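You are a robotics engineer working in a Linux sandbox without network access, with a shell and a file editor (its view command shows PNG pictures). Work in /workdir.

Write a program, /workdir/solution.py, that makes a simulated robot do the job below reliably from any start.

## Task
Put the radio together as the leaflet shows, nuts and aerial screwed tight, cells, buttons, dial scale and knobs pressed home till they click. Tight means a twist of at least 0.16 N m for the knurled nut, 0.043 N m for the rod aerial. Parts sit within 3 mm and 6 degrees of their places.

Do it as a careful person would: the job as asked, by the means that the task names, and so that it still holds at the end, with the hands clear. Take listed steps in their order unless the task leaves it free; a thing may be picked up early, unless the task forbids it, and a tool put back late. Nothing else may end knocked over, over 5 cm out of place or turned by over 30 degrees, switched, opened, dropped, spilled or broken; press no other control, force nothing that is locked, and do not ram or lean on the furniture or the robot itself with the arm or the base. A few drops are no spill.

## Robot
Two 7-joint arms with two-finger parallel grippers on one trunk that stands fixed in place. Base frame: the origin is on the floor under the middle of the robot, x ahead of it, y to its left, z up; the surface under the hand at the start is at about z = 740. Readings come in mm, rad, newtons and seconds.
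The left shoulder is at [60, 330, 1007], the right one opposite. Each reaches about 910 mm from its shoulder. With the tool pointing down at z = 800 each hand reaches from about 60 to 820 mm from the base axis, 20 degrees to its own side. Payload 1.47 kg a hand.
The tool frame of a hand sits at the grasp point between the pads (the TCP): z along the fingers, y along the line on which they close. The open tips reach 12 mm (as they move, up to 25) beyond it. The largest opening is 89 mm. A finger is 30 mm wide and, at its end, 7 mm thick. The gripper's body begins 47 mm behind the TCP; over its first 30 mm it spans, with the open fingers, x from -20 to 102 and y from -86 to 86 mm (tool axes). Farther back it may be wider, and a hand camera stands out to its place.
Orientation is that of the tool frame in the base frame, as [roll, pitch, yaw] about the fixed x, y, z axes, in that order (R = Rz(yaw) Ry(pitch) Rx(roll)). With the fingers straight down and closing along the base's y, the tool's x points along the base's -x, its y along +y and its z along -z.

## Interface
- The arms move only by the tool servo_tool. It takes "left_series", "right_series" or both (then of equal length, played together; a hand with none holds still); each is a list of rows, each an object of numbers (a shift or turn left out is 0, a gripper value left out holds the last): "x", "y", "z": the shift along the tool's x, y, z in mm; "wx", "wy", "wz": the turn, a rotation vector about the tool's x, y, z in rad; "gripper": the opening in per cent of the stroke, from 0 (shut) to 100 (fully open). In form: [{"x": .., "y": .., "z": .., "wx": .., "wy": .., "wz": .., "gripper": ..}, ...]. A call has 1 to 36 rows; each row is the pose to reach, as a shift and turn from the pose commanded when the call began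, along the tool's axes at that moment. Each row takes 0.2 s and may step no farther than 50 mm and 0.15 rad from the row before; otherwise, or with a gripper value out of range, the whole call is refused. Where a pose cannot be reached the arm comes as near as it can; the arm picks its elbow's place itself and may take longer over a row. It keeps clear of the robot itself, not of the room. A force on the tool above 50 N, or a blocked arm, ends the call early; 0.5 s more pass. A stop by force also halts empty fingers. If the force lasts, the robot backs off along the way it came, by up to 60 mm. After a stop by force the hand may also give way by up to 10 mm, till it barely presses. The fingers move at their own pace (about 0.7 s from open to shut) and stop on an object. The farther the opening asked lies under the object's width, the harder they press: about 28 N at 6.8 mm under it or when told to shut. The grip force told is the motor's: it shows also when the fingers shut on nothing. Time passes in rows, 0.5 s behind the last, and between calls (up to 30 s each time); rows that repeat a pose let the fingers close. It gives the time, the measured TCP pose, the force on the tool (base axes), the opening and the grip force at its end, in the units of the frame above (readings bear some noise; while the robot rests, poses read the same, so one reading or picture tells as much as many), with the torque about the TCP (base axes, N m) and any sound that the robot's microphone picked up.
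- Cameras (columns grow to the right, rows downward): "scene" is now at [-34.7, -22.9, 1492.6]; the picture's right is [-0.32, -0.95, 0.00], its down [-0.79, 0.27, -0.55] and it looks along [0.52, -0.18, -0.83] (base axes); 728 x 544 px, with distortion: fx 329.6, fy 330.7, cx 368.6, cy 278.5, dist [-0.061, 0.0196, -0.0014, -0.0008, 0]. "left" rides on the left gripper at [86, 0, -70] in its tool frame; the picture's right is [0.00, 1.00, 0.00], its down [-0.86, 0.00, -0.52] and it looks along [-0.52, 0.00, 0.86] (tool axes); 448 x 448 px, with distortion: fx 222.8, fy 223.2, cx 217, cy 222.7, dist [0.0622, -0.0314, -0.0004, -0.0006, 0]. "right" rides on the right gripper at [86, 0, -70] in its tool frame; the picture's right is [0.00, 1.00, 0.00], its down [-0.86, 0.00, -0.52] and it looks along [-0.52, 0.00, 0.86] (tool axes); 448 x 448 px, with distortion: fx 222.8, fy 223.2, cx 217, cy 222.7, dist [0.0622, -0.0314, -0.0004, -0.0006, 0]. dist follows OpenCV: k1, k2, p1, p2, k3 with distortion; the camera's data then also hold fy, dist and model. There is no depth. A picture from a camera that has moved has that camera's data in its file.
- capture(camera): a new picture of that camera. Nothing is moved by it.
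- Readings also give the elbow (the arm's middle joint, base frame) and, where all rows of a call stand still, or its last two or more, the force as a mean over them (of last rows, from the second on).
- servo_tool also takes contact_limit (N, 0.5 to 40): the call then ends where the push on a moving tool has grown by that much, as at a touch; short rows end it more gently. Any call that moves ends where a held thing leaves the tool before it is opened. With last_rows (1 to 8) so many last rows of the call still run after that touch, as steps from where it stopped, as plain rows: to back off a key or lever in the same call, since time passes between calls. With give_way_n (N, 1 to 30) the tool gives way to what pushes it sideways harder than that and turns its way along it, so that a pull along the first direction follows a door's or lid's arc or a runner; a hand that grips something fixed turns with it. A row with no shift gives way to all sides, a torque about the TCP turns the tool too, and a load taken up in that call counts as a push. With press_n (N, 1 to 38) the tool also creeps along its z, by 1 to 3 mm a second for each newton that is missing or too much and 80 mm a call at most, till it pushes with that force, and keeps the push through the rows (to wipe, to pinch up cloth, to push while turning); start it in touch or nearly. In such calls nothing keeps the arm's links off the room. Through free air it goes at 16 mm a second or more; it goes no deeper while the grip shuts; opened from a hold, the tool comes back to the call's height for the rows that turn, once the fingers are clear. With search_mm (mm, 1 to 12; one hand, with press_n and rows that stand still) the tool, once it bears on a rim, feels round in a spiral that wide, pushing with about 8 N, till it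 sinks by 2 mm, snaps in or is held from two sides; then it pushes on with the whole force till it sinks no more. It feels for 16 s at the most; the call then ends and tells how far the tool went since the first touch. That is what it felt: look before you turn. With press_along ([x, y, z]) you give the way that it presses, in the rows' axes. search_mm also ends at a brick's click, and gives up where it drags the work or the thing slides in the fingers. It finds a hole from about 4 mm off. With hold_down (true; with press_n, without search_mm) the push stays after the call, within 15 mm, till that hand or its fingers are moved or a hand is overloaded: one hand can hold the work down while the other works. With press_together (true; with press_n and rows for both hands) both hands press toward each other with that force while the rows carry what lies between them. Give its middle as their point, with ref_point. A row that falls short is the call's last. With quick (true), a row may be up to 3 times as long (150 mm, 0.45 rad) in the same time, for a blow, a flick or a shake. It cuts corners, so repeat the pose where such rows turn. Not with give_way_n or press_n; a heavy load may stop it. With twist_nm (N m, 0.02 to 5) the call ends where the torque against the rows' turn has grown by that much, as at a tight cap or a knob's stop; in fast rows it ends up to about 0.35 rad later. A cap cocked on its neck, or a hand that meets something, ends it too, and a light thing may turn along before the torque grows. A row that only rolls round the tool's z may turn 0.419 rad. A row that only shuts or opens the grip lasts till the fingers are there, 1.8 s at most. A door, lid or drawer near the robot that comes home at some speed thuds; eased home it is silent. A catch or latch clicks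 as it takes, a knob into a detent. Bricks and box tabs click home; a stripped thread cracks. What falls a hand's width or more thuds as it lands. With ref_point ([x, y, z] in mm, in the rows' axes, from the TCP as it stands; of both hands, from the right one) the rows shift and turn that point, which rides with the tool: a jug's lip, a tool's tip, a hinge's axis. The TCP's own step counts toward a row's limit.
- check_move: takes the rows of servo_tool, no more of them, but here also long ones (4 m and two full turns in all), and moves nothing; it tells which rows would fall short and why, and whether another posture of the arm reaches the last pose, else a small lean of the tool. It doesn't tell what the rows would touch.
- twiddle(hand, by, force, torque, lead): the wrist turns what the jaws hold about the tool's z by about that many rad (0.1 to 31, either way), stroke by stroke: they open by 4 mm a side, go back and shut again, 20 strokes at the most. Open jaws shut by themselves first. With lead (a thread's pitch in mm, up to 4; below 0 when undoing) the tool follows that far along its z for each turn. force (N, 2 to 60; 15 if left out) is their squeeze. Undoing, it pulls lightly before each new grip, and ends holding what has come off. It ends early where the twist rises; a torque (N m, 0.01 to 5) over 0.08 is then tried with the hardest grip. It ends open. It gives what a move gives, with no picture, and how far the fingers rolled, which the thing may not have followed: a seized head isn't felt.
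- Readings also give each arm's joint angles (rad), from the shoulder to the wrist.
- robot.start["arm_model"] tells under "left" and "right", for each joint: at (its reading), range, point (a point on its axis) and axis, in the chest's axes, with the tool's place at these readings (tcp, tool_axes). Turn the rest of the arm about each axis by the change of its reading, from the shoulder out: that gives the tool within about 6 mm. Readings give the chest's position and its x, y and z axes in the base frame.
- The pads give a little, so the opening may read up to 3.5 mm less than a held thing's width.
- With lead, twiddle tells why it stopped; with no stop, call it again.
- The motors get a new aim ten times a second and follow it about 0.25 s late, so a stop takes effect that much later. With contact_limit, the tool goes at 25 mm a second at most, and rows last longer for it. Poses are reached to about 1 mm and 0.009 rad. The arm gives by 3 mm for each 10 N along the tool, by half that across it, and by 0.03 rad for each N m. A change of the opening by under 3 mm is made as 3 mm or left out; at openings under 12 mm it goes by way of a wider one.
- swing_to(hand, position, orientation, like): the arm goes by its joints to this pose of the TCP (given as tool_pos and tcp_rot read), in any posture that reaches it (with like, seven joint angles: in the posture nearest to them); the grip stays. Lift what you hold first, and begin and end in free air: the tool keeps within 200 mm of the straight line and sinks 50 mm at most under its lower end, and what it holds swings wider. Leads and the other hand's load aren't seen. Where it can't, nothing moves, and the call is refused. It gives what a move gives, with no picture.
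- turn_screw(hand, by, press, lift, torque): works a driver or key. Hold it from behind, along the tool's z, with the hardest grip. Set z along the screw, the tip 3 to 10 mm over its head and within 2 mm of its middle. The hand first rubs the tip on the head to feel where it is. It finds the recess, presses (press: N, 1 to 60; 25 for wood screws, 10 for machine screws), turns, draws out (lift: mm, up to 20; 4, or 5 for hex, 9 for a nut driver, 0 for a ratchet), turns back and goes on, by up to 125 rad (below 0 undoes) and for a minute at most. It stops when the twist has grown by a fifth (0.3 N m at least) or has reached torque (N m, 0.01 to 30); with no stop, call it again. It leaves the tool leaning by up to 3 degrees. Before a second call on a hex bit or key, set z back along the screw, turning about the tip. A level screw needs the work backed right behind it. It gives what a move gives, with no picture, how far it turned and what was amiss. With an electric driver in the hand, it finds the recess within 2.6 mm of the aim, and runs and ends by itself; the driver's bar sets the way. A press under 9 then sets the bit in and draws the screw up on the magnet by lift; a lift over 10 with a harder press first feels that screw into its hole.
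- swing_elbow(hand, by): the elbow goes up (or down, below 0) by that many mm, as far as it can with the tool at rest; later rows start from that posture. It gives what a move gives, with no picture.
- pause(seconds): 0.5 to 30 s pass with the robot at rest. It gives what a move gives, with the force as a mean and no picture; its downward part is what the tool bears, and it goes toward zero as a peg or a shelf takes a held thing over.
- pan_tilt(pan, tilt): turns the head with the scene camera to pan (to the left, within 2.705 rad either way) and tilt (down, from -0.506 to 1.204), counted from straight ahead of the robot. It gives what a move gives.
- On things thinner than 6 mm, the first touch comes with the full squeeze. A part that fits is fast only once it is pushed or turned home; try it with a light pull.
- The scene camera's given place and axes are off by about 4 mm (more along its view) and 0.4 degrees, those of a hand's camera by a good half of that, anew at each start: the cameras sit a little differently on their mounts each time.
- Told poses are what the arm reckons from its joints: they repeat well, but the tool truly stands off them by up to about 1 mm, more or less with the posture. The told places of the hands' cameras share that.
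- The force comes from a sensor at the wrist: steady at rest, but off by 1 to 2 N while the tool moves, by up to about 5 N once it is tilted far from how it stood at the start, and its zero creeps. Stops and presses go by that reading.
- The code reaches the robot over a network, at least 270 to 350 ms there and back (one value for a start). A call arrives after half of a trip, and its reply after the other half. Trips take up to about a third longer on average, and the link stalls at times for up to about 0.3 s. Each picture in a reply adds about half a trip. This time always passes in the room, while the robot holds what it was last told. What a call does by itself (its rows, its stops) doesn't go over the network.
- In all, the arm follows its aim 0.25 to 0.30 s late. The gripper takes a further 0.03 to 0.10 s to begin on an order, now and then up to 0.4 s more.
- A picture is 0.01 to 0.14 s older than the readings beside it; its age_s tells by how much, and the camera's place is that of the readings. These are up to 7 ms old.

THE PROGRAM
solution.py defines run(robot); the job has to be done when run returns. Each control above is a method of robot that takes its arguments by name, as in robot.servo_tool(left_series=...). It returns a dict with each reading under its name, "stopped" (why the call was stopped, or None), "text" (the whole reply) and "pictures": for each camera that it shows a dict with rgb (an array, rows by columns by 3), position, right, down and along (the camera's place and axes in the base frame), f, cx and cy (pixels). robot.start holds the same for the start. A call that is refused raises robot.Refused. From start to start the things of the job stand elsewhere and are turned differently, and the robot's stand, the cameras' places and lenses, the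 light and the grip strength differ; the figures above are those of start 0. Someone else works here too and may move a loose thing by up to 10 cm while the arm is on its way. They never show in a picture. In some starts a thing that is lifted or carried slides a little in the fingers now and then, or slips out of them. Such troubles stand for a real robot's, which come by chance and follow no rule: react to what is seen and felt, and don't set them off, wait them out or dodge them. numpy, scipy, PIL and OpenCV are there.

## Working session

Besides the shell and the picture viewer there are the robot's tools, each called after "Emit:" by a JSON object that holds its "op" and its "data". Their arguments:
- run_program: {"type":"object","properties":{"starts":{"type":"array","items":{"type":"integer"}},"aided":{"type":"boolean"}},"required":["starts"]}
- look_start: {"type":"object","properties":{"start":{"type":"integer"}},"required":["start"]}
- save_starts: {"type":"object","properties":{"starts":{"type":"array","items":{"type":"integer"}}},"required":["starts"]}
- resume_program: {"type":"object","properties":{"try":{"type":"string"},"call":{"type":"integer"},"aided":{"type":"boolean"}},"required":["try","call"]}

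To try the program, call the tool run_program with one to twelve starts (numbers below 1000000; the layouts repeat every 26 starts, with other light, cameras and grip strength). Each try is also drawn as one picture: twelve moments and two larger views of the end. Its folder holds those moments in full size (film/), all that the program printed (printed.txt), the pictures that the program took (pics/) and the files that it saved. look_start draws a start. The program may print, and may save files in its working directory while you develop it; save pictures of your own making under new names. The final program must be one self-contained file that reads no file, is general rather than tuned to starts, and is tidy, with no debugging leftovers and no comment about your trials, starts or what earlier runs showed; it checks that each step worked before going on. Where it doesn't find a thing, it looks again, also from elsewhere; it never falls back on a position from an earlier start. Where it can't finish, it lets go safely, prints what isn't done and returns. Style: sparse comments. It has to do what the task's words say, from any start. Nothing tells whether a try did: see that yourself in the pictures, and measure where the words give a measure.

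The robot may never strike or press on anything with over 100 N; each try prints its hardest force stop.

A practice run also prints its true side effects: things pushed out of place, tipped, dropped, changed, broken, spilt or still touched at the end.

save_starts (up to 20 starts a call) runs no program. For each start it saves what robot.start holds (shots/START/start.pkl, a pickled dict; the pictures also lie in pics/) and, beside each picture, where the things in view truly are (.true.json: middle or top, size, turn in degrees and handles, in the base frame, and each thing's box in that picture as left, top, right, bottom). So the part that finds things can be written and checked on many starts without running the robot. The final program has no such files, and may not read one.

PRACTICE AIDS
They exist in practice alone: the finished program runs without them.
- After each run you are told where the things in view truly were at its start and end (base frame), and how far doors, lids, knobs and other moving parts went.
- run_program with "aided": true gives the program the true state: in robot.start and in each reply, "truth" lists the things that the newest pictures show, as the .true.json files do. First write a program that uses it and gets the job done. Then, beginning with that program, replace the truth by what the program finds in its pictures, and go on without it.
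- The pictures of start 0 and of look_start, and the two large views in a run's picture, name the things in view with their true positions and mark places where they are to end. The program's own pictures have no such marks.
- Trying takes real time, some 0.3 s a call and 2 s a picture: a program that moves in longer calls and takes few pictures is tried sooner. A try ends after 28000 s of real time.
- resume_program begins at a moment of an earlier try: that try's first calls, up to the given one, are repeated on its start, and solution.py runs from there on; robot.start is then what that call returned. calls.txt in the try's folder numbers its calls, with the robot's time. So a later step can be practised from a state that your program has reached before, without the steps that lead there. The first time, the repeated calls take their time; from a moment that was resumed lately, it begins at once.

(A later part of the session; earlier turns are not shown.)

```bash
cd /workdir && cat src/90_job.py
```

```text
# ---------------------------------------------------------------- the job

SURVEY = {'right': [((460, -160, 990), 0), ((530, -160, 970), 31), ((680, -400, 970), 31), ((460, -400, 990), 0), ((460, -640, 990), 0), ((550, -640, 970), 31),
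                    ((620, -520, 980), 5), ((620, -260, 980), 5)],
          'left': [((460, 200, 990), 0), ((570, 200, 970), 31), ((680, -20, 970), 31), ((460, -20, 990), 0)]}
ASIDES = ((-75, 0, -25), (-70, 0, -70), (0, 70, -40), (0, -70, -40), (-50, 0, -110), (0, 0, -60))
FLANKS = ((-45, 85, -10), (-45, -85, -10), (-45, 60, -50), (-45, -60, -50), (0, 70, -40), (0, -70, -40))
PROBES = ((0, 0), (1.2, 0), (-1.2, 0), (0, 1), (0, -1), (2.4, 0), (-2.4, 0), (1.2, 1.2), (-1.2, -1.2), (1.2, -1.2), (-1.2, 1.2))
TELLING = ('speaker', 'cabinet', 'panel', 'handle', 'dial scale')
LEEWAY = {'speaker': 6, 'amplifier': 9, 'tuner': 9, 'handle': 6, 'dial scale': 2, 'nut': 2.5, 'volume knob': 3.5, 'tuning knob': 3.5}
THREADS = {'nut': (1.0, 0.16), 'aerial': (0.8, 0.043)}
PRESS_SPOTS = {'speaker': (-38, -34), 'cabinet': (0, -44), 'panel': (0, -28)}
ATTEMPTS = 12
HEIGHTS = {'chassis': TABLE, 'panel': TABLE + 88.8}


class Job:
    def __init__(self, robot):
        self.robot, self.world, self.steps = robot, World(), leaflet_steps()
        self.left, self.right = Hand(robot, 'left', self.world), Hand(robot, 'right', self.world)
        self.left.other, self.right.other = self.hands = self.right, self.left

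    # ---- looking

    def overview(self):
        views = []
        for hand in self.hands:
            sway = RANDOM.uniform(-1, 1, 3) * (0, 90, 0) * (self.world.doubt > 0)
            targets = [tool_pose(point + sway, 0, pitch) for point, pitch in SURVEY[hand.side]]
            views += [hand.look(T) for T, strain in zip(targets, hand.solve(targets)[1]) if np.isfinite(strain)]
        return views

    def survey(self):
        world = self.world
        views = self.overview()
        world.measure_table(views)
        world.discover(world.things[:len(LARGE)], views)
        marks = [thing for thing in world.besides() if thing.kind in ('chassis', 'cabinet', 'panel', 'tray')]
        for thing in marks:
            thing.pose = levelled(thing.pose)
        for hand in self.hands:
            fit(marks, [view for view in views if view.arm is hand], (), (4, 3, 2, 1.5, 1.2), (3, 3, 0.01, 1e-4, 1e-4, 0.03), True)
            print(hand.side, step_between(np.eye(4), hand.mount) * [1, 1, 1, 1e3, 1e3, 1e3])  # dev
        settle(world.first('leaflet'), views, marks)
        world.discover(world.things[len(LARGE):], views)
        for kind, home in HOMES.items():
            if world.first(kind).pose is None:
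                world.first(kind).pose = world.first('tray').pose @ home
        print('survey', ' | '.join(f'{t.kind} {t.quality:.2f} ' + ('' if t.pose is None else str(t.middle.round().astype(int).tolist())) for t in world.things))  # dev

    def calibrate(self):
        """Finds how the right camera sits on its mount, from all round the chassis."""
        chassis = self.world.first('chassis')
        *_, views = self.right.look_round(chassis.middle - 30 * Z, 215, 4, [chassis], (0,))
        ways = [settle(Thing('chassis', chassis.pose @ S), views, self.world.besides(chassis)) for S in spins(Z, 2)]
        print('ways', [round(way.quality, 2) for way in ways])  # dev
        chassis.pose = max(ways, key=lambda way: way.quality).pose
        quality = fit([chassis], views, self.world.besides(chassis), (5, 4, 3, 2, 1.5, 1.5, 1.2, 1.2), (4, 4, 0.01, 1e-4, 1e-4, 0.03), True, 0.25)
        print('calibrate', len(views), quality, step_between(np.eye(4), self.right.mount) * [1, 1, 1, 1e3, 1e3, 1e3], chassis.pose[:3, 3], heading(chassis.pose[:3, 0]))  # dev
        chassis.mounted, chassis.quality = True, GOOD

    def locate(self, thing, views, radius=40, point=None):
        """Whether the pictures show the thing within a radius of where it was, if need be on top of the radio."""
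        before, point = thing.pose, thing.middle if point is None else point
        decks = [deck for deck, _ in self.world.decks(thing.kind) if deck.kind != 'tray']
        near = [deck for deck in decks if np.linalg.norm((deck.middle - point)[:2]) < radius + deck.shape.radius]
        best = 0
        for bare in ([[], near] if near else [[]])[::-1 if self.world.ground(point, thing.kind) > ALOFT else 1]:
            if best < 0.6:
                for view in views:
                    view.cover(self.world.besides(thing), bare)
                found, thing.pose = thing.pose, before
                if self.world.find(thing, views, around(point, radius + thing.shape.radius), max(GOOD, best + 0.03), 0.7):
                    best = thing.quality
                    print('  locate', thing.kind, True, round(thing.quality, 2), thing.middle, 'moved', thing.middle - point, 'tilt', round(leaning(thing.pose @ pose(R=DOWN)), 1), 'BARE' * bool(bare))  # dev
                else:
                    thing.pose = found
        best or print('  locate', thing.kind, False)  # dev
        return best > 0

    def hand_at(self, point):
        return self.right if point[1] < 0 else self.left

    def look_near(self, thing, point, radius=150):
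        """Whether the thing is seen near a point, from one side or another."""
        point = np.r_[point[:2], self.world.ground(point, thing.kind) + 10]
        return any(self.locate(thing, views, radius, point) for views in self.hand_at(point).look_round(point, 260, 3, self.world.besides()))

    def hunt(self, thing, afresh=False):
        """Looks for a thing near where it was, then all over the table, then behind the large things."""
        if not afresh and thing.pose is not None and self.look_near(thing, thing.middle):
            return
        self.world.discover([thing], self.overview())
        if thing.pose is not None and (thing.quality > GOOD or self.look_near(thing, thing.middle)):
            return
        thing.pose = None
        if not any(self.look_near(thing, other.middle, 220) for other in self.world.besides() if other.kind in ('chassis', 'cabinet', 'tray')):
            raise Trouble(f'the {thing.kind} is nowhere to be seen')

    def sight_radio(self, base, views):
        """Fits the chassis or the panel, and moves all that is mounted along with it."""
        before, others, height = base.pose, self.world.besides(base), HEIGHTS[base.kind]

        def attempt(T):
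            for _ in range(3):
                self.world.move_radio(base, levelled(T, height))
                seen = Thing(base.kind, base.pose, base.shape)
                quality = fit([seen], views, others, (5, 4, 3, 2, 1.5, 1.2), (3, 3, 0.3, 0.003, 0.003, 0.03), sway=0.05)[0]
                T = seen.pose
                if np.abs(apply(T, base.shape.corners) - apply(base.pose, base.shape.corners)).max() < 2:
                    break
            return quality, T

        quality, T = attempt(before)
        for count, reach, swivel, enough in ((5, 8, 0.08, max(0.42, 0.8 * base.quality)), (24, 60, 0.5, 0.42 * (not base.quality))):
            if quality < enough:
                for view in views:
                    view.cover([thing for thing in others if not thing.mounted])
                spread = np.array([reach, reach, 0, 0, 0, swivel])
                starts = climb(base.shape, scatter(np.tile(levelled(before, height), (count, 1, 1)), base.shape, spread), views, 0.7 * spread, 10, 30, 500)
                quality, T = max([(quality + 0.02, T), *map(attempt, starts)], key=lambda find: find[0])
                print('  radio searched', round(quality, 2))  # dev
        base.quality = quality * (quality > 0.33)
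        self.world.move_radio(base, T if base.quality else before)
        print('  radio', round(quality, 2), (step_between(before, base.pose) * [1, 1, 1, 1e3, 1e3, 1e3])[[0, 1, 2, 5]])  # dev
        if not base.quality:
            raise Trouble('the radio is not where it was')

    def sight_load(self, hand, view):
        """Measures how the part sits in the fingers: as it was taken, slid down or, where its shape can tell, any other way."""
        thing, others, y = hand.held, self.world.besides(hand.held), view.tool[:3, 1]
        sight, down = thing.middle - view.pose[:3, 3], -upward(view.tool)

        def attempt(T, along, freedom, windows=(3, 2, 1.5, 1.2)):
            seen = Thing(thing.kind, T)
            return fit([seen], [view], others, windows, freedom, sway=0.02, axes=np.c_[np.cross(y, along), y, along])[0], seen.pose

        quality, T = attempt(thing.pose, unit(sight - y * (sight @ y)), (0.15, 0.15, 0.02, 0.002, 0.001, 0.002))
        note = f'kept {quality:.2f}'  # dev
        if thing.kind not in BOARDS:
            slid, U = max((attempt(shifted(thing.pose, down * by), down, (0.03, 0.15, 2, 0.002, 0.001, 0.002)) for by in (2.5, 5, 8, 11)), key=lambda find: find[0])
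            if slid > quality + 0.1 and gap(U, thing.pose)[0] > 2.2:
                quality, T = slid, U
                note += f' SLID {quality:.2f}'  # dev
            free, U = attempt(T, down, (2, 0.3, 3, 0.01, 0.1, 0.01), (8, 6, 5, 4, 3, 2, 1.5, 1.2))
            shift = np.linalg.norm(apply(U - T, thing.shape.middle))
            if free > quality + min(0.04 + 0.05 * shift + (thing.kind not in TELLING), 0.3):
                quality, T = free, U
                note += f' free {quality:.2f}'  # dev
        print('  load', note, step_between(hand.grip @ pose(thing.shape.middle), inv(view.tool) @ T @ pose(thing.shape.middle)) * [1, 1, 1, 1e3, 1e3, 1e3])  # dev
        thing.pose, hand.grip = T, inv(view.tool) @ T

    # ---- picking up

    def seatings(self, step):
        """For each of a step's holds that the right hand can use at the radio: its cost and the best turn of the part."""
        base, options = self.world.first('chassis').pose @ pose(Z * (HEIGHTS[step.base] - TABLE)), list(itertools.product(step.holds, step.turns))
        cost = sum(self.right.solve([base @ pose(Z * height) @ step.seat @ S @ hold for hold, S in options])[1] for height in (0, step.entry + 60)) / 2
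        cost = cost.reshape(len(step.holds), -1)
        radio = [thing for thing in self.world.things if thing.mounted or thing is step.thing]
        room = [self.right.clearance([base @ step.seat @ step.turns[row.argmin()] @ hold], step.width, radio, 5) for hold, row in zip(step.holds, cost)]
        return [(row.min() + leaning(step.seat @ hold) / 15 + 5 - max(free, -5), hold) for hold, row, free in zip(step.holds, cost, room) if np.isfinite(row.min())]

    def first_hold(self, step, T, seatings, near=None):
        """The best hold on a part lying at T from which it gets to its seat without being put down, or None."""
        parts = [T @ S for S in SYMMETRY.get(step.kind, [np.eye(4)])]
        offers = [(cost + leaning(part @ hold) / 15, part @ hold, part, step.width) for cost, hold in seatings for part in parts if leaning(part @ hold) < 40]
        if offers or step.kind not in PASSED:
            return self.right.best_hold(offers, near)
        return self.left.best_hold(loose_offers(Thing(step.kind, T)), near, functools.partial(meetings, step, seatings))

    def look_over(self, hand, thing, tool, way):
        """Pictures of a thing from the side and from where the fingers come at it, and how far off that is."""
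        over = max(40, ((apply(thing.pose, thing.shape.corners) - apply(tool, Z * 24)) @ way).max() + 22)
        hover = shifted(tool, way * over) @ pose((-5, 0, -8))
        edge_on = thing.kind in BOARDS and abs(tool[:3, 1] @ thing.pose[:3, 1]) > 0.7
        asides = [hover @ pose(offset) for offset in (FLANKS if edge_on else ASIDES)]
        asides = [T for T, strain in zip(asides, hand.solve(asides)[1]) if np.isfinite(strain) and hand.clearance([T]) > 12]
        return [hand.look(T) for T in (*asides[:1 + edge_on], hover)], over

    def grasp(self, thing, plan):
        """Closes on the thing with the hold that the plan gives once it has been seen from close by; returns the hand, or None if there is no hold."""
        hold, still = plan(None), False
        for _ in range(5):
            if hold is None:
                return None
            hand, tool, before = hold.hand, hold.tool, thing.middle
            hand.open_to(max(hold.opening, 30))
            views, over = self.look_over(hand, thing, tool, upward(tool))
            if not self.locate(thing, views) and not still:
                if not self.locate(thing, views[-1:], 120):
                    self.hunt(thing)
                hold, still = plan(None), np.linalg.norm(thing.middle - before) < 5
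                continue
            hold, still = plan(tool), False
            if hold and hold.hand is hand and max(gap(hold.tool, tool)) < 25:
                break
        else:
            raise Trouble(f'the {thing.kind} does not stay in sight')
        above = shifted(hold.tool, upward(hold.tool) * (over - 12))
        try:
            hand.approach(above, hold.opening)
            if hand.leant or hand.touch(hold.tool, 5) > 2.5 + 1.5 * self.world.doubt ** 2:
                raise Trouble(f'the {hand.side} hand met something over the {thing.kind}')
            hand.close_on(thing, hold)
        except Trouble:
            self.world.failures.append(hold.tool)
            hand.open_to(hold.opening)
            hand.glide(above)
            raise
        return hand

    def loose_hold(self, thing, near=None, ignore=()):
        offers = loose_offers(thing)
        return min(filter(None, (hand.best_hold(offers, near, None, ignore) for hand in self.hands)), key=lambda hold: hold.cost, default=None)

    def fetch(self, step, ignore=()):
        """Carries a part that cannot be taken as it lies to a free spot where it can; returns whether a hand got at it."""
        thing = step.thing
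        print('  fetch', thing.kind, len(ignore) * 'ANYHOW')  # dev
        hand = self.grasp(thing, lambda near: self.loose_hold(thing, near, ignore))
        if hand:
            hand.lift()
            self.set_down(hand)
        return bool(hand)

    def dig_out(self, step):
        """For a part that offers no hold: looks closer, moves a neighbour away or feels for it among the tray's racks."""
        thing = step.thing
        *_, views = self.hand_at(thing.middle).look_round(thing.middle, 160 + thing.shape.radius, 3, [thing])
        if self.locate(thing, views) and self.fetch(step):
            return
        steps = [step for step in self.steps if step.thing in self.world.besides(thing) and not step.thing.mounted]
        gaps = [step.thing.shape.distance(apply(inv(step.thing.pose) @ thing.pose, thing.shape.corners)).min() for step in steps]
        if not any(self.fetch(steps[k]) for k in np.argsort(gaps) if gaps[k] < 25 + 15 * self.world.doubt) and not self.fetch(step, [self.world.first('tray')]):
            raise Trouble(f'no hand can get at the {thing.kind}')

    def make_room(self, step):
        """Moves a part out of the way early where the finished radio would box it in."""
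< truncated lines 240-295 >
...eft.grip, left.width)
        options = [(cost + strain, T, hold, S) for T, strain in zip(givers, left.solve(givers)[1]) if np.isfinite(strain)
                   for cost, hold, S in ways if leaning(T @ left.grip @ S @ hold) < 105]
        takers = [T @ left.grip @ S @ hold for _, T, hold, S in options]
        costs = [option[0] for option in options] + sum(right.solve([T @ pose(offset) for T in takers])[1] for offset in ((0, 0, 0), (-40, 0, -100))) / 2 if options else []
        if not np.isfinite(costs).any():
            raise Trouble(f'the hands cannot pass the {thing.kind} between them')
        _, giver, hold, S = options[np.argmin(costs)]
        print('  meet', costs.min(), giver[:3, 3], giver[:3, 2], giver[:3, 0], takers[np.argmin(costs)][:3, [2, 0]].T.ravel())  # dev
        right.rest()
        left.go(giver)
        thing.pose, left.grip = thing.pose @ S, left.grip @ S
        right.open_to(step.width + 18)
        views, over = self.look_over(right, thing, thing.pose @ hold, -(thing.pose @ hold)[:3, 2])
        left.check_load(left.call('pause', seconds=0.5))
        before = thing.pose
        quality = fit([thing], views, left.body(), (10, 8, 6, 5, 4, 3, 2, 1.5, 1.2), (4, 4, 4, 0.05, 0.05, 0.05))[0]
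        print('  passed', quality, step_between(before, thing.pose) * [1, 1, 1, 1e3, 1e3, 1e3])  # dev
        if thing.kind in BOARDS:
            thing.pose = board_way(thing, views, thing.pose)
            if gap(thing.pose, before)[1] > 90:
                left.grip = inv(left.tool) @ thing.pose
                right.rest()
                raise Trouble(f'the {thing.kind} is held at the wrong end')
        taken = Hold(0, right, thing.pose @ hold, thing.pose, step.width, step.width + 18)
        right.glide(taken.tool @ pose((12 - over) * Z))
        try:
            if right.touch(taken.tool, 5) > 2.5:
                raise Trouble(f'the right hand met something on the way to the {thing.kind}')
            right.close_on(thing, taken)
        except Trouble:
            right.open_to(taken.opening)
            right.glide(taken.tool @ pose(-over * Z))
            right.rest()
            raise
        left.let_go(left.width + 16)
        left.glide(left.aim @ pose(-60 * Z))
        left.rest()
        thing.pose = right.tool @ right.grip

    def take(self, step):
        """Gets the step's part into the right hand."""
        thing, seatings = step.thing, self.seatings(step)
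        if not seatings:
            raise Trouble(f'the place of the {thing.kind} is out of reach')
        for _ in range(6):
            if thing.pose is None:
                self.hunt(thing)
            if thing.kind == 'cabinet' and thing.pose[2, 2] > 0.9:
                self.check_front(thing)
            hand = self.grasp(thing, lambda near: self.first_hold(step, thing.pose, seatings, near))
            if hand:
                hand.lift()
                return self.hand_over(step, seatings) if hand is self.left else None
            if not self.fetch(step):
                self.dig_out(step)
        raise Trouble(f'the {thing.kind} cannot be held as its place asks')

    # ---- putting in

    def place(self, step):
        """Lowers the held part into its place, trying beside the aim where it stops short; returns whether it is surely down."""
        hand, thing, base = self.right, step.thing, self.world.first(step.base)
        seats = [step.seat @ S for S in step.turns]
        seat = seats[np.argmin(hand.solve([base.pose @ T @ inv(hand.grip) for T in seats])[1])]

        def target(height):
            return base.pose @ pose(Z * height) @ seat @ inv(hand.grip)

        high = max(step.entry + 22, TABLE + 128 - apply(base.pose @ seat, thing.shape.corners)[:, 2].min())
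        hand.go(target(high) @ pose(-step.back * X))
        view = hand.look()
        self.sight_load(hand, view)
        self.sight_radio(base, [view])
        hand.go(target(high - 5))
        over, weight = step.entry + 6, hand.force[2]
        if (short := hand.touch(target(over), 4)) > 2:
            if short > 9:
                raise Trouble(f'the {thing.kind} met something over its place')
            over += short + 6
            hand.glide(target(over))
        for count, (dx, dy) in enumerate(PROBES):
            view = hand.look()
            self.sight_load(hand, view)
            if not step.back:
                self.sight_radio(base, [view])
            hand.creep(shifted(target(over - 3), hand.aim[:3, :3] @ (dx, dy, 0)))
            print('  at entry', dx, dy, step_between(target(over - 3), hand.tool) @ np.kron(np.eye(2), base.pose[:3, :3]) * [1, 1, 1, 1e3, 1e3, 1e3])  # dev
            short = hand.touch(shifted(hand.aim, Z * (step.short + 1.5 - over)), 5, 2) - 1.5
            print('  down', round(short, 1), step_between(target(step.short), hand.tool) @ np.kron(np.eye(2), base.pose[:3, :3]) * [1, 1, 1, 1e3, 1e3, 1e3], hand.force)  # dev
            if short < max(LEEWAY.get(thing.kind, 1.5), 0.35 * count):
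                return short < 1.5
            stopped = hand.aim
            hand.glide(shifted(stopped, 3 * Z))
            if hand.force[2] < weight - 1.8 and short + step.short < step.entry:
                print('  jammed')  # dev
                hand.glide(stopped)
                return False
            hand.glide(shifted(stopped, Z * max(4, over - step.short - short)), step=5)
        raise Trouble(f'the {thing.kind} does not go in')

    def check_front(self, thing):
        """Looks at one of the cabinet's long sides to tell its front from its back."""
        for target, sight in self.right.viewpoints(thing.middle, 220, (-15, 50), [thing]):
            if abs(sight @ thing.pose[:3, 1]) > 0.42:
                views = [self.right.look(target)]
                if self.locate(thing, views, 120) and facing(thing, views) > 0.03:
                    return
        raise Trouble(f'the front of the {thing.kind} cannot be made out')

    def release(self, step):
        hand = self.right
        hand.let_go(step.width + step.play)
        self.mount(step)
        way = upward(hand.aim) if step.kind != 'cell' else Z
        hand.glide(shifted(hand.aim, way * 8), shifted(hand.aim, way * max(30, TABLE + 150 - hand.aim[2, 3])), step=20)

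    def mount(self, step):
        step.thing.pose, step.thing.mounted = self.world.first(step.base).pose @ step.seat, True

    def insert(self, step):
        """Puts the held part in and makes it fast; returns whether it is home."""
        clicks, down = self.right.clicks, self.place(step)
        step.turned, step.urged = 0, False
        home = self.screw(step) if step.finish == 'screw' else down if step.finish == 'set' else self.right.clicks > clicks
        self.release(step)
        if not home and step.finish != 'screw':
            home = self.press(step)
        return home and (step.finish != 'set' or self.inspect(step))

    def urge(self, step):
        """Makes a part fast that already stands in its place; returns whether it is home."""
        step.urged = True
        if step.finish != 'screw':
            self.mount(step)
            return self.press(step)
        seatings = self.seatings(step)
        if not self.grasp(step.thing, lambda near: self.first_hold(step, step.thing.pose, seatings, near) if self.in_place(step) else None):
            return False
        home = self.screw(step)
        self.release(step)
        return home

    def in_place(self, step):
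        """Whether the part, as last seen, is in its place or stands right over it."""
        if step.thing.pose is None or step.thing is self.right.held:
            return False
        seat = self.world.first(step.base).pose @ step.seat
        misses = [step_between(seat, step.thing.pose @ S) for S in SYMMETRY.get(step.kind, [np.eye(4)])]
        return any(np.linalg.norm(miss[:2]) < 3.5 and miss[2] < step.entry + 2 and np.linalg.norm(miss[3:]) < 0.2 for miss in misses)

    def fit_part(self, step):
        there = self.in_place(step)
        try:
            if there and not step.urged:
                home = self.urge(step)
            else:
                if self.right.held is not step.thing:
                    self.take(step)
                home = self.insert(step)
        except Stuck:
            home = there
        if not home:
            raise Trouble(f'the {step.kind} is not home')
        self.mount(step)
        if step.kind == 'cabinet':
            self.world.close_up()

    def screw(self, step):
        """Runs the held part down its thread and tightens it; returns whether it took the twist."""
        hand, (lead, twist) = self.right, THREADS[step.kind]
        hand.held, stops = None, 0
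        for _ in range(6):
            reply = hand.call('twiddle', hand='right', by=30, lead=lead, torque=twist)
            step.turned, stops = step.turned + abs(reply['fingers rolled']), stops + bool(reply['stopped'])
            if reply['stopped'] and (hand.width < step.width / 2 or step.turned > 28 or stops > 2):
                break
        rest = np.median([hand.call('pause', seconds=0.5)['right_wrist_torque'][2] for _ in range(3)])
        hand.servo([hand.aim] * 3, 0)
        if hand.width < step.width / 2 or step.turned < 20:
            return False
        # Bearing down keeps the radio from turning along.
        for _ in range(12):
            felt = hand.bear_down([hand.aim @ turn(Z, angle) for angle in (0, 1.5, 3)], 9)['right_wrist_torque'][2] - rest
            print('  twist', round(felt, 3), round(step.turned, 1))  # dev
            if felt > 1.2 * twist + 0.01:
                return True
        return False

    def press(self, step):
        """Presses on a part with shut fingers, harder and harder where it has to click; returns whether it went home."""
        hand, thing, base, clicks = self.right, step.thing, self.world.first(step.base), self.right.clicks
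        hand.open_to(0)
        corners = apply(step.seat, thing.shape.corners)
        spot = np.r_[PRESS_SPOTS.get(step.kind, step.seat[:2, 3] * (0.9 if step.kind == 'cell' else 1, 1)), corners[:, 2].max()]
        targets = [base.pose @ T for T in holding(spot, 0, (0, 90, 180, 270))]
        costs = [gap(T, hand.tool)[1] / 90 - min(hand.clearance([T], ignore=[thing]), 4) for T in targets] + hand.solve(targets)[1]
        costs += hand.solve([shifted(T, 80 * Z) for T in targets])[1]
        target = targets[np.argmin(costs)]
        above = shifted(target, Z * max(25, step.entry + 8, TABLE + 150 - target[2, 3]))
        hand.go(above)
        short = hand.touch(shifted(target, -2 * Z), 4) - 2
        print('  pressing from', short)  # dev
        for force in (16, 23, 30, 38) if step.finish == 'press' else (8,):
            if hand.clicks == clicks and -1.9 < short < step.entry:
                hand.bear_down([hand.aim] * 3, force)
                print('  pressed', force, hand.tool[2, 3] - target[2, 3], hand.force)  # dev
        home = hand.clicks > clicks if step.finish == 'press' else hand.tool[2, 3] < target[2, 3] + 2.5
        hand.glide(shifted(hand.aim, -8 * hand.push_way()), above)
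        return home

    def inspect(self, step):
        """Whether the part is seen in its place, from where the hand is or else from another side; a board shows only its faces."""
        hand, thing, base = self.right, step.thing, self.world.first(step.base)
        board = thing.kind in BOARDS
        sides = (T for T, sight in hand.viewpoints(thing.middle + 15 * Z, 170, (-15, 0, 50), [thing]) if not board or abs(sight @ base.pose[:3, 1]) > 0.42)
        for target in itertools.islice(itertools.chain([] if board else [None], sides), 3):
            view = hand.look(target)
            self.sight_radio(base, [view])
            seen = Thing(thing.kind, thing.pose)
            quality = fit([seen], [view], self.world.besides(thing), (3, 2, 1.5, 1.2), (0.3, 0.3, 0.1, 0.01, 0.01, 0.005), sway=0.02)[0]
            view.cover([])  # dev
            print('  inspect', round(quality, 2), round(colour_fit(seen, [view])[0], 1), step_between(step.seat, inv(base.pose) @ seen.pose) * [1, 1, 1, 1e3, 1e3, 1e3])  # dev
            if quality > 0.3:
                return True
        return False

    # ---- the whole job

    def recover(self, step, attempt):
        """Gets back to a state from which a step can be tried again."""
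        step.thing.mounted = False
        for hand in self.hands:
            if hand.held and (hand is self.left or hand.askew or hand.held is not step.thing or attempt % 2 == 0):
                hand.go(shifted(hand.aim, Z * max(10, TABLE + 180 - hand.aim[2, 3])))
                self.set_down(hand)
        base = self.world.first('panel' if self.world.first('panel').mounted else 'chassis')
        if not base.quality:
            *_, views = self.right.look_round(base.middle, 300, 2, self.world.besides())
            self.sight_radio(base, views)
        if base.kind == step.base:
            step.thing.seat = base.pose @ step.seat
        if not self.right.held:
            self.hunt(step.thing, attempt % 4 == 0)

    def persist(self, action, step):
        self.world.failures.clear()
        for attempt in range(ATTEMPTS):
            self.world.doubt = min(attempt / 2, 2)
            try:
                if attempt:
                    self.recover(step, attempt)
                return action(step)
            except Trouble as trouble:
                print(f'{step.kind}: {trouble}')
        raise Trouble(f'the {step.kind} could not be fitted')

    def assign(self):
        """Gives each step a part of its kind, those near the chassis first."""
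        chassis = self.world.first('chassis')
        things = sorted(self.world.things, key=lambda thing: np.inf if thing.pose is None else np.linalg.norm(thing.middle - chassis.middle))
        for step in self.steps:
            step.thing = next(thing for thing in things if thing.kind == step.kind)
            things.remove(step.thing)

    def prepare(self):
        self.survey()
        self.calibrate()
        self.assign()
        for step in self.steps:
            if step.base == 'panel' or step.kind == 'panel':
                self.persist(self.make_room, step)

    def do(self, step):
        self.persist(self.fit_part, step)
        step.done = True

    def withdraw(self):
        """Puts down what the hands still hold and takes them out of the way."""
        for hand in self.hands:
            try:
                if hand.held:
                    self.set_down(hand)
                hand.rest()
            except Trouble as trouble:
                print(trouble)


def run(robot):
    job = Job(robot)
    try:
        job.prepare()
        for step in job.steps:
            job.do(step)
    except Trouble as trouble:
        print(trouble)
    job.withdraw()
    missing = [step.kind for step in job.steps if not step.done]
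    print('Not done: ' + ', '.join(missing) if missing else 'The radio is put together.')
```

```bash
cd /workdir && sed -n 238,298p src/90_job.py && cat src/40_arm.py && cat src/10_base.py
```

```text
    def make_room(self, step):
        """Moves a part out of the way early where the finished radio would box it in."""
        chassis, thing = self.world.first('chassis'), step.thing
        if thing.pose is None or chassis.shape.distance(apply(inv(chassis.pose), [thing.middle]))[0] > 120 + thing.shape.radius:
            return
        now = self.loose_hold(thing)
        chassis.shape = shape_of('radio')
        later = self.loose_hold(thing)
        chassis.shape = shape_of('chassis')
        print('  room', thing.kind, now and round(now.cost, 1), later and round(later.cost, 1))  # dev
        if now and (not later or later.cost > now.cost + 2.5):
            self.fetch(step)

    def free_spots(self, thing, hands):
        """Places on the table with their costs, roomy ones that the hands reach well first."""
        spots = np.array([(x, y, TABLE) for x in range(270, 710, 30) for y in range(-780, 300, 30)], float)
        cost = np.maximum(70 + thing.shape.radius - self.world.room(spots, thing), 0) / 15 + np.linalg.norm(spots[:, :2] - (400, -150), axis=1) / 300
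        for hand in hands:
            cost += np.minimum(hand.solve([tool_pose(spot + 40 * Z) for spot in spots])[1], 20)
        return [(cost[k], spots[k]) for k in np.argsort(cost)]

    def set_down(self, hand):
        """Puts the held part on the table, if it can be so that the next grip takes it to its place."""
        thing = hand.held
        step = next(step for step in self.steps if step.thing is thing)
        seatings, ways = self.seatings(step), ways_down(thing, hand.grip)
        if not ways:
            return
        _, way, rest = ways[0]
        options = [(cost, pose(spot) @ yaw) for cost, spot in self.free_spots(thing, self.hands if thing.kind in PASSED else {hand, self.right})[:40] for yaw in spins(Z, 12)]
        costs = hand.solve([T @ way @ inv(hand.grip) for _, T in options])[1] + [cost for cost, _ in options]
        chosen, held = None, hand.held
        spots = (options[k][1] for k in np.argsort(costs)[:np.isfinite(costs).sum()])
        for spot in itertools.islice((T for T in spots if self.world.room(apply(T @ rest, thing.shape.face[:200]), thing).min() > 12), 40):
            if hand.clearance([shifted(spot @ way @ inv(hand.grip), Z * height) for height in (8, 30)], hand.width + 16, limit=6) > 4:
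                chosen = spot if chosen is None else chosen
                hand.held, thing.pose = None, spot @ rest
                useful = self.first_hold(step, thing.pose, seatings)
                hand.held, thing.pose = held, hand.tool @ hand.grip
                if useful:
                    chosen = spot
                    break
        if chosen is None:
            raise Trouble(f'there is no room to put the {thing.kind} down')
        target = chosen @ way @ inv(hand.grip)
        hand.go(shifted(target, Z * 30))
        hand.glide(shifted(target, Z * 14))
        hand.touch(shifted(target, -1.0 * Z), 2.5, 2)
        hand.let_go(hand.width + 16)
        thing.pose = chosen @ rest
        hand.glide(shifted(hand.aim, Z * (thing.shape.radius + 25)))

    def hand_over(self, step, seatings):
        """The left hand turns the part in the air, and the right one takes it from there."""
        left, right, thing = self.left, self.right, step.thing
        givers = [tool_pose((450, y, 960), azimuth, pitch) @ turn(Z, roll) @ pose(-apply(left.grip, thing.shape.middle))
                  for y in (-40, -160) for azimuth in range(-150, 1, 30) for pitch in (40, 60, 80, 95) for roll in (0, 90, 180, 270)]
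        ways = meetings(step, seatings, left.grip, left.width)
        options = [(cost + strain, T, hold, S) for T, strain in zip(givers, left.solve(givers)[1]) if np.isfinite(strain)
                   for cost, hold, S in ways if leaning(T @ left.grip @ S @ hold) < 105]
        takers = [T @ left.grip @ S @ hold for _, T, hold, S in options]
# ---------------------------------------------------------------- arms

DOWN = np.diag([1.0, -1, -1])
MOUNT = pose((86, 0, -70), np.array([[0, -0.8558, -0.5173], [1, 0, 0], [0, -0.5173, 0.8558]]))
STROKE = 88.8
ROW_KEYS = ('x', 'y', 'z', 'wx', 'wy', 'wz')


class Trouble(Exception):
    """A step did not work out and has to be looked at again."""


class Refusal(Trouble):
    """The robot would not make a move."""


class Stuck(Trouble):
    """The part between the fingers is fast to the radio."""


def tool_pose(p, azimuth=0, pitch=0):
    """Fingers down, the camera toward the azimuth, and the fingers pitched that way."""
    return pose(p) @ turn(Z, azimuth) @ turn(Y, -pitch) @ pose(R=DOWN)


def between(A, B, step=10.0, angle=0.1):
    """The poses of a straight move, without the first."""
    move = step_between(A, B)
    n = max(1, int(np.ceil(max(np.linalg.norm(move[:3]) / step, np.linalg.norm(move[3:]) / angle))))
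    return [nudged(A, move * (i + 1) / n) for i in range(n)]


class Arm:
    def __init__(self, robot, side):
        self.robot, self.side = robot, side
        start = robot.start
        model, chest = start['arm_model'][side], pose(start['chest position'], np.transpose(start['chest axes']))
        self.axes, self.points = unit(np.array(model['axis']) @ chest[:3, :3].T), apply(chest, model['point'])
        self.at, self.limits = np.array(model['at']), np.transpose(model['range'])
        self.tool_at = chest @ pose(model['tcp'], rot(rotvec(np.transpose(model['tool_axes']))))
        self.shoulder = self.points[0]
        self.mount, self.cast, self.eyes = np.eye(4), None, []
        self.read(start)
        self.aim = self.tool

    def read(self, reply):
        self.joints = np.array(reply[self.side + '_joint angles'])
        self.tool = pose(reply[self.side + '_tool_pos'], Rotation.from_euler('xyz', reply[self.side + '_tcp_rot']).as_matrix())
        self.force, self.width = np.array(reply[self.side + '_force']), reply[self.side + '_gripper_width']
        self.squeeze = reply[self.side + '_grasp_force']
        return reply

    def forward(self, joints):
        """Tool poses, joint axes and points on them, for rows of joint angles."""
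        R, p, axes, points = np.tile(np.eye(3), (len(joints), 1, 1)), np.zeros((len(joints), 3)), [], []
        for axis, point, angle in zip(self.axes, self.points, (joints - self.at).T):
            axes.append(R @ axis)
            points.append(R @ point + p)
            R = R @ rot(angle[:, None] * axis)
            p = points[-1] - R @ point
        moved = np.tile(np.eye(4), (len(joints), 1, 1))
        moved[:, :3, :3], moved[:, :3, 3] = R, p
        return moved @ self.tool_at, np.stack(axes, 1), np.stack(points, 1)

    def solve(self, targets, near=None, slack=0.15):
        """Elbow-up joint angles for tool poses, and how strained each posture is (inf: out of reach)."""
        targets = np.reshape(targets, (-1, 4, 4))
        rest, pull = np.array([0, 0.3, 0, 1.8, 0, 1.0, 0]), np.array([0.05, 0.3, 1, 0.3, 1, 0.3, 0.1]) ** 2
        low, high = self.limits[0] + 0.3, self.limits[1] - 0.3
        low[3], low[5] = 0.65, -0.8
        q = np.tile(rest if near is None else near, (len(targets), 1))
        if near is None:
            wrist = targets[:, :3, 3] - 247 * targets[:, :3, 2] - self.shoulder
            q[:, 0] = np.arctan2(wrist[:, 1], wrist[:, 0]) * np.sign(self.axes[0, 2])
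            tool, axes, _ = self.forward(q)
            a, b = tool[:, :3, 0], targets[:, :3, 0] + targets[:, :3, 2] * (targets[:, 2, 0] / (1 - targets[:, 2, 2] + 1e-6))[:, None]
            q[:, 6] = np.arctan2((np.cross(a, b) * axes[:, 6]).sum(1), (a * b).sum(1))
        for _ in range(30):
            tool, axes, points = self.forward(q)
            miss = np.c_[targets[:, :3, 3] - tool[:, :3, 3], 200 * rotvec(targets[:, :3, :3] @ tool[:, :3, :3].transpose(0, 2, 1))]
            Jt = np.concatenate([np.cross(axes, tool[:, None, :3, 3] - points), 200 * axes], 2)
            over = q - np.clip(q, low, high)
            stiffness = pull + 100 * (over != 0) + 2 + 0.3 * (miss ** 2).sum(1, keepdims=True)
            H = Jt @ Jt.transpose(0, 2, 1) + stiffness[:, None] * np.eye(7)
            step = np.linalg.solve(H, Jt @ miss[..., None] - (pull * (q - rest) + 100 * over)[..., None])[..., 0]
            q = q + step / np.maximum(np.abs(step).max(1, keepdims=True) / 0.35, 1)
        strain = (pull * (q - rest) ** 2).sum(1) + 30 * (over ** 2).sum(1)
        wrist = targets[:, :3, 3] - 247 * targets[:, :3, 2]
        apart = (np.linalg.norm(wrist[:, :2] - self.shoulder[:2] * (1, -1), axis=1) > 240) & (wrist[:, 0] > 120)
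        return q, np.where(apart & (np.linalg.norm(miss, axis=1) < 1.5) & (np.abs(over).max(1) < slack), strain, np.inf)

    def call(self, name, **arguments):
        """A call after which the commanded pose is only known from the reading."""
        try:
            reply = self.read(getattr(self.robot, name)(**arguments))
        except self.robot.Refused as refusal:
            raise Refusal(f'the {self.side} arm refused to move: {refusal}')
        self.aim = self.tool
        return reply

    def servo(self, poses, opening=None, **options):
        """Plays tool poses as rows and returns the last reply."""
        for first in range(0, len(poses), 36):
            chunk, back = poses[first:first + 36], inv(self.aim)
            rows = [dict(zip(ROW_KEYS, step_between(np.eye(4), back @ T).tolist())) for T in chunk]
            if opening is not None:
                rows[0]['gripper'] = float(np.clip(100 * opening / STROKE, 0, 100))
            reply = self.call('servo_tool', **{self.side + '_series': rows}, **options)
            if reply['stopped']:
                break
            if 'press_n' not in options and gap(self.tool, chunk[-1])[0] < 2.5:
                self.aim = chunk[-1]
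        return reply

    def swing(self, target, like):
        reply = self.call('swing_to', hand=self.side, position=target[:3, 3].tolist(), like=like.tolist(),
                          orientation=Rotation.from_matrix(target[:3, :3]).as_euler('xyz').tolist())
        if gap(self.tool, target)[0] < 2.5:
            self.aim = target
        return reply
import collections
import functools
import itertools

import cv2
import numpy as np
from numpy.linalg import inv
from scipy.spatial import ConvexHull
from scipy.spatial.transform import Rotation

# Millimetres and radians throughout; a pose is a 4 x 4 matrix.
X, Y, Z = np.eye(3)
DEG = np.pi / 180


def unit(v):
    return v / np.maximum(np.linalg.norm(v, axis=-1, keepdims=True), 1e-12)


def rot(vector):
    return Rotation.from_rotvec(vector).as_matrix()


def rotvec(R):
    return Rotation.from_matrix(R).as_rotvec()


def pose(p=(0, 0, 0), R=np.eye(3)):
    T = np.eye(4)
    T[:3, :3], T[:3, 3] = R, p
    return T


def turn(axis, degrees):
    return pose(R=rot(axis * degrees * DEG))


def apply(T, points):
    return np.asarray(points, float) @ T[:3, :3].T + T[:3, 3]


def shifted(T, by):
    return pose(by) @ T


def nudged(T, step):
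    """T shifted by step[:3] and turned by step[3:] about its own origin, in the outer axes."""
    return pose(T[:3, 3] + step[:3], rot(step[3:]) @ T[:3, :3])


def step_between(A, B):
    return np.r_[B[:3, 3] - A[:3, 3], rotvec(B[:3, :3] @ A[:3, :3].T)]


def gap(A, B):
    """Distance in mm and angle in degrees between two poses."""
    step = step_between(A, B)
    return np.linalg.norm(step[:3]), np.linalg.norm(step[3:]) / DEG


def align(a, b):
    """The shortest turn that takes direction a to direction b."""
    axis = np.cross(a, b)
    if np.linalg.norm(axis) < 1e-9:
        return np.eye(3) if a @ b > 0 else rot(np.pi * unit(np.cross(a, X if abs(a[0]) < 0.9 else Y)))
    return rot(unit(axis) * np.arctan2(np.linalg.norm(axis), a @ b))


def heading(v):
    return np.arctan2(v[1], v[0]) / DEG
```

```bash
cd /workdir && cat src/80_steps.py && cat build.py && cat show.sh && ls runs | tail -20
```

```text
# ---------------------------------------------------------------- the leaflet

def spins(axis, count):
    return [turn(axis, 360 * k / count) for k in range(count)]


def holding(tip, width, azimuths=(0, 180), pitches=(0,)):
    """Tool poses in a part's frame that put the fingertips at a point."""
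    return [tool_pose(tip, a, p) @ pose((0, 0, -fingertip(width))) for a in azimuths for p in pitches]


SYMMETRY = {'transformer': [A @ B for A in spins(Z, 2) for B in (np.eye(4), pose(21.8 * Z) @ turn(X, 180))],
            'handle': spins(Z, 2), 'speaker': spins(Z, 4), 'cell': spins(X, 36),
            'rod': [A @ B for A in spins(Z, 2) for B in spins(X, 36)], **{kind: spins(Z, 24) for kind in ROUND}}
DIAMETERS = {'red button': 16, 'yellow button': 16, 'blue button': 16, 'volume knob': 22, 'tuning knob': 28}
# Parts that are large enough for both hands at once: lying the wrong way, they are turned in the air.
PASSED = ('speaker', *BOARDS, 'handle', 'dial scale', 'aerial')

# Where a part can be pinched to move it about: the middle, the closing axis, the width and how deep the tips may go.
PINCHES = {
    'transformer': [((0, 0, 13), Y, 13, 7), ((0, 0, 13), X, 24, 7)],
    'speaker': [((0, 0, 17), turn(Z, a)[:3, 0], 26.2, 3.7) for a in (0, 22, 45, 67)] + [((0, -19, 1.3), X, 58, 7)],
    'amplifier': [((0, 0, z), X, 44, 7) for z in (14, 30, 52)] + [((0, 0, 35), Z, 70, 7)],
    'tuner': [((0, 0, z), X, 56, 7) for z in (12, 24, 44)] + [((0, 0, 30), Z, 60, 7)],
    'cell': [((0, 0, 0), Y, 25.2, 7), ((0, 0, 0), X, 49.6, 7)], 'rod': [((0, 0, 0), Y, 12.8, 2.4), ((39, 0, 0), Y, 10, 2.4)],
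    'cabinet': [((x, s * 44.15, 80), Y, 3.7, 10) for s in SIDES for x in (0, -30, 30)] + [((s * 87.15, 0, 78), X, 3.7, 12) for s in SIDES],
    'panel': [((0, -28, 15.5), Y, 23.3, 5), ((0, -28, 15.5), X, 73.3, 5)],
    'handle': [((0, 0, 34), Y, 15.6, 7), ((68, 0, 2), Y, 16.2, 7), ((70, 0, 2), Z, 4, 6.5)],
    'nut': [((0, 0, 8.5), Y, 22, 5)], 'dial scale': [((0, 0, 1.75), X, 68, 3), ((0, 0, 1.75), Y, 18, 3)], 'aerial': [((0, 0, 27), Y, 9, 6)],
    **{kind: [((0, 0, 7), Y, width, 5.5)] for kind, width in DIAMETERS.items()}}


class Step:
    """A part's place on the chassis or the panel, how it is held on the way there and how it is made fast.

    The part first meets the radio at the height 'entry' over its seat; the hand lets go 'short' of the seat.
    A part that hides the radio from the camera is first held 'back' by so much."""

    def __init__(self, kind, base, seat, width, holds, entry, finish='set', short=0, turns=(np.eye(4),), play=5, back=0):
        self.kind, self.base, self.seat, self.width, self.holds = kind, base, seat, width, holds
        self.entry, self.finish, self.short, self.turns, self.play, self.back = entry, finish, short, turns, play, back
        self.thing, self.turned, self.urged, self.done = None, 0, False, False


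def leaflet_steps():
    speaker = pose((-38, -35.35, 40)) @ turn(X, -90)
    cap = lambda kind, x, y, z, entry: Step(kind, 'panel', pose((x, y, z)), DIAMETERS[kind], holding((0, 3 * np.sign(y), 5), DIAMETERS[kind], (90, 270)), entry, 'press', 3, play=3.5)
    return [
        Step('transformer', 'chassis', pose((-42, 1, 11)), 13, holding((-4, 0, 14.5), 13, (0,)), 4, play=4),
        Step('speaker', 'chassis', speaker, 58, [inv(speaker) @ T for T in holding((-38, -34, 46), 58, (90, 270))], 31),
        Step('amplifier', 'chassis', pose((38, -3, 11)), 1.6, holding((0, 0, 54), 1.6), 26.5, play=7),
        Step('tuner', 'chassis', pose((40, -28, 11)), 1.6, holding((0, 0, 44), 1.6), 26.5, play=6),
        *(Step('cell', 'chassis', pose((x, 25, 23.6)), 25.2, holding((-x / 10, 0, -3), 25.2, {-53: (0,), 0: (0, 180), 53: (180,)}[x], (0, -9)), 51, 'press', 10, [turn(X, -14)], 4) for x in CELL_XS),
        Step('rod', 'chassis', pose((0, 25, 56.6)), 12.8, holding((0, 0, -2.4), 12.8), 9),
        Step('cabinet', 'chassis', pose((0, 0, 6)), 3.7, [T for s in SIDES for T in holding((0, s * 44.15, 72), 3.7, pitches=(0, 15, 30))], 107),
        Step('panel', 'chassis', pose((0, 0, 88.8)), 23.3, holding((0, -28, 10.7), 23.3), 19, back=75),
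        Step('handle', 'panel', pose((0, 0, 9.2)), 15.6, holding((0, 0, 28), 15.6), 15),
        *(Step('nut', 'panel', pose((x, 0, 12.9)), 22, holding((0, 0, 5.5), 22, (0,)), 11.3, 'screw', 6, spins(Z, 12)) for x in STUD_XS),
        *(cap(kind, x, 29, 10.2, 6.3) for kind, x in zip(CAPS, STEM_XS)),
        Step('dial scale', 'panel', pose((0, -28, 19.3)), 68, holding((0, 0, -0.5), 68, (90, 270)), 4, 'press', 2.5),
        cap('volume knob', -60, -28, 10, 10), cap('tuning knob', 60, -28, 10, 10),
        Step('aerial', 'panel', pose((44, 29, 11.3)), 9, holding((0, 0, 50), 9, (0,)), 7.7, 'screw', 5, spins(Z, 12))]


def leaning(tool):
    """Degrees by which a tool's fingers are off the plumb line."""
    return np.arccos(np.clip(-tool[2, 2], -1, 1)) / DEG


def grounded(thing, R):
    """The pose with these axes that puts a part's middle over the origin and its lowest point level with it."""
    return pose(-R @ thing.shape.middle * (1, 1, 0) - Z * (thing.shape.corners @ R[2]).min(), R)


def ways_down(thing, grip):
    """The ways to set a held part down, best upright, each with its cost, the part's pose when let go and its pose at rest."""
    tool, ways = inv(grip), []
    y, tips = tool[:3, 1], apply(tool, box(-15.2, 15.2, -9, 9, 20, 24.5))
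    for up, lean in itertools.product(UPS[thing.kind], (0, -10, 10, -20, 20)):
        if abs(up @ y) < 0.45:
            rest = align(up, Z)
            R = align(rest @ rot(y * lean * DEG) @ unit(up - y * (up @ y)), Z) @ rest
            if -30 <= np.arctan2(R[2] @ tool[:3, 0], -R[2] @ tool[:3, 2]) / DEG <= 55:
                T = grounded(thing, R)
                drop = max(0, -apply(T, tips)[:, 2].min() + 0.5)
                cost = (1 - up[2]) * (0.2 if thing.kind in PASSED else 6) + abs(lean) / 12 + drop / 3
                ways.append((cost, shifted(T, Z * drop), grounded(thing, rest)))
    return sorted(ways, key=lambda way: way[0])


def loose_offers(thing):
    """Ways to pick a part up as it lies, with the fingers' low corner just over the ground or, for a thin part, on it."""
    offers, ground = [], lowest(thing)
    for S, (middle, axis, width, depth), sign in itertools.product(SYMMETRY.get(thing.kind, [np.eye(4)]), PINCHES[thing.kind], SIDES):
        part = thing.pose @ S
        middle, y = apply(part, middle), sign * part[:3, :3] @ axis
        if abs(y[2]) > 0.45 or sign < 0 and thing.kind in ROUND or thing.kind in ROLLERS and axis is X and part[2, 2] < 0.99:
            continue
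        down, thin = unit(y * y[2] - Z), middle[2] < ground + 3
        for (degrees, shift), reach in itertools.product([(0, 0), (0, 9), (0, -9)] + ([] if thin else [(20, 0), (35, 0), (50, 0), (-25, 0)]), {depth, 2.4}):
            R, pitch = np.c_[np.cross(y, down), y, down] @ rot(Y * degrees * DEG), abs(degrees) * DEG
            height = middle[2] - ground - (-1.3 if thin else 1.4) - abs(y[2]) * (width / 2 + 7)
            inside = min(reach, height / (np.cos(pitch) + np.sin(pitch)))
            aside = np.sign(degrees) * max(0, 15.2 - (height - inside * np.cos(pitch)) / np.sin(pitch)) if pitch else shift
            tool = pose(middle, R) @ pose((aside, 0, inside - fingertip(width)))
            ways = ways_down(thing, inv(tool) @ part) if inside > 0.5 else []
            if ways:
                lever = np.linalg.norm((middle - thing.middle)[:2])
                offers.append((ways[0][0] + pitch + abs(shift) / 12 + 3 * abs(y[2]) + max(0, 4 - inside) / 2 + (depth - reach) / 10 + lever / 25, tool, part, width))
    return offers


def meetings(step, seatings, grip, width):
    """The ways in which the right hand can join the left on a part: the cost, the hold and the part's symmetric turn."""
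    left = apply(inv(grip), np.r_[WRIST.face, fingers(round(width + 16)).face[::2], fingers(round(width)).face[::2]])
    right = WRIST, fingers(round(step.width)), fingers(round(step.width + 18))
    return [(cost, hold, S) for cost, hold in seatings for S in SYMMETRY.get(step.kind, [np.eye(4)])[::1 + 2 * (step.kind in ROUND)]
            if all(shape.distance(apply(inv(S @ hold), left)).min() > 4 for shape in right)]


"""build.py final | build.py [until] [run state] [experiment file]"""
import sys,glob,pickle,zlib,base64
src=''.join(open(f).read() for f in sorted(glob.glob('src/*.py')))
a=sys.argv[1:]
if a[:1]==['final']:
    src=''.join(l for l in src.splitlines(True) if not l.rstrip().endswith('# dev'))
else:
    resume=None
    if len(a)>2 and a[1]!='-':
        run=sorted(glob.glob(f'runs/{a[1]}*'))[0]
        start,states=pickle.load(open(run+'/states.pkl','rb')); s=dict(states[a[2]],start=start,step=int(a[2].split('r')[0].rstrip('h')),again='r' in a[2])
        resume=base64.b64encode(zlib.compress(pickle.dumps(s))).decode(); print('resume',run,'call',s['n'])
    src+=f'\n\nUNTIL = {a[0] if a else 99}\nRESUME = {resume!r}\n'+open('devlog.py').read()+(open(a[3]).read() if len(a)>3 else '')
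open('solution.py','w').write(src); compile(src,'solution.py','exec')
#!/bin/bash
# show.sh run [from] [to]: compact view of dev.txt (ALL=1 shows plain moves too)
f=$(ls -d runs/$1* | head -1)/dev.txt
awk -v a="$2" -v b="$3" 'on&&b!=""&&index($0,b){print;exit} a==""||index($0,a){on=1} on' $f | grep -v '^STEP' | if [ -n "$CAP" ]; then cat; else grep -v '\] capture'; fi |
 sed -e "s/hardest press of base, trunk or arm so far: [0-9]* N//; s/stops so far: [0-9]*//; s/ | *$/ /; s/contact_limit/cl/; s/[{}',]//g; s/  */ /g; s/stopped in row \([0-9]*\) ([a-z]* hand): the force on the tool changed by as much as was asked.*got/TOUCH \1/; s/; the commanded pose is now//; s/\[ /[/g; s/ \]/]/g" |
 if [ -n "$ALL" ]; then cat; else grep -v '^ \[[0-9]*\] .* w [-0-9.]* $'; fi | cut -c1-${W:-220}
028_start14
028_start15
028_start16
028_start17
028_start19
028_start21
028_start22
028_start23
028_start24
029_start39
029_start40
029_start41
029_start43
029_start44
029_start45
029_start46
029_start47
029_start51
030_start0
031_start51
```

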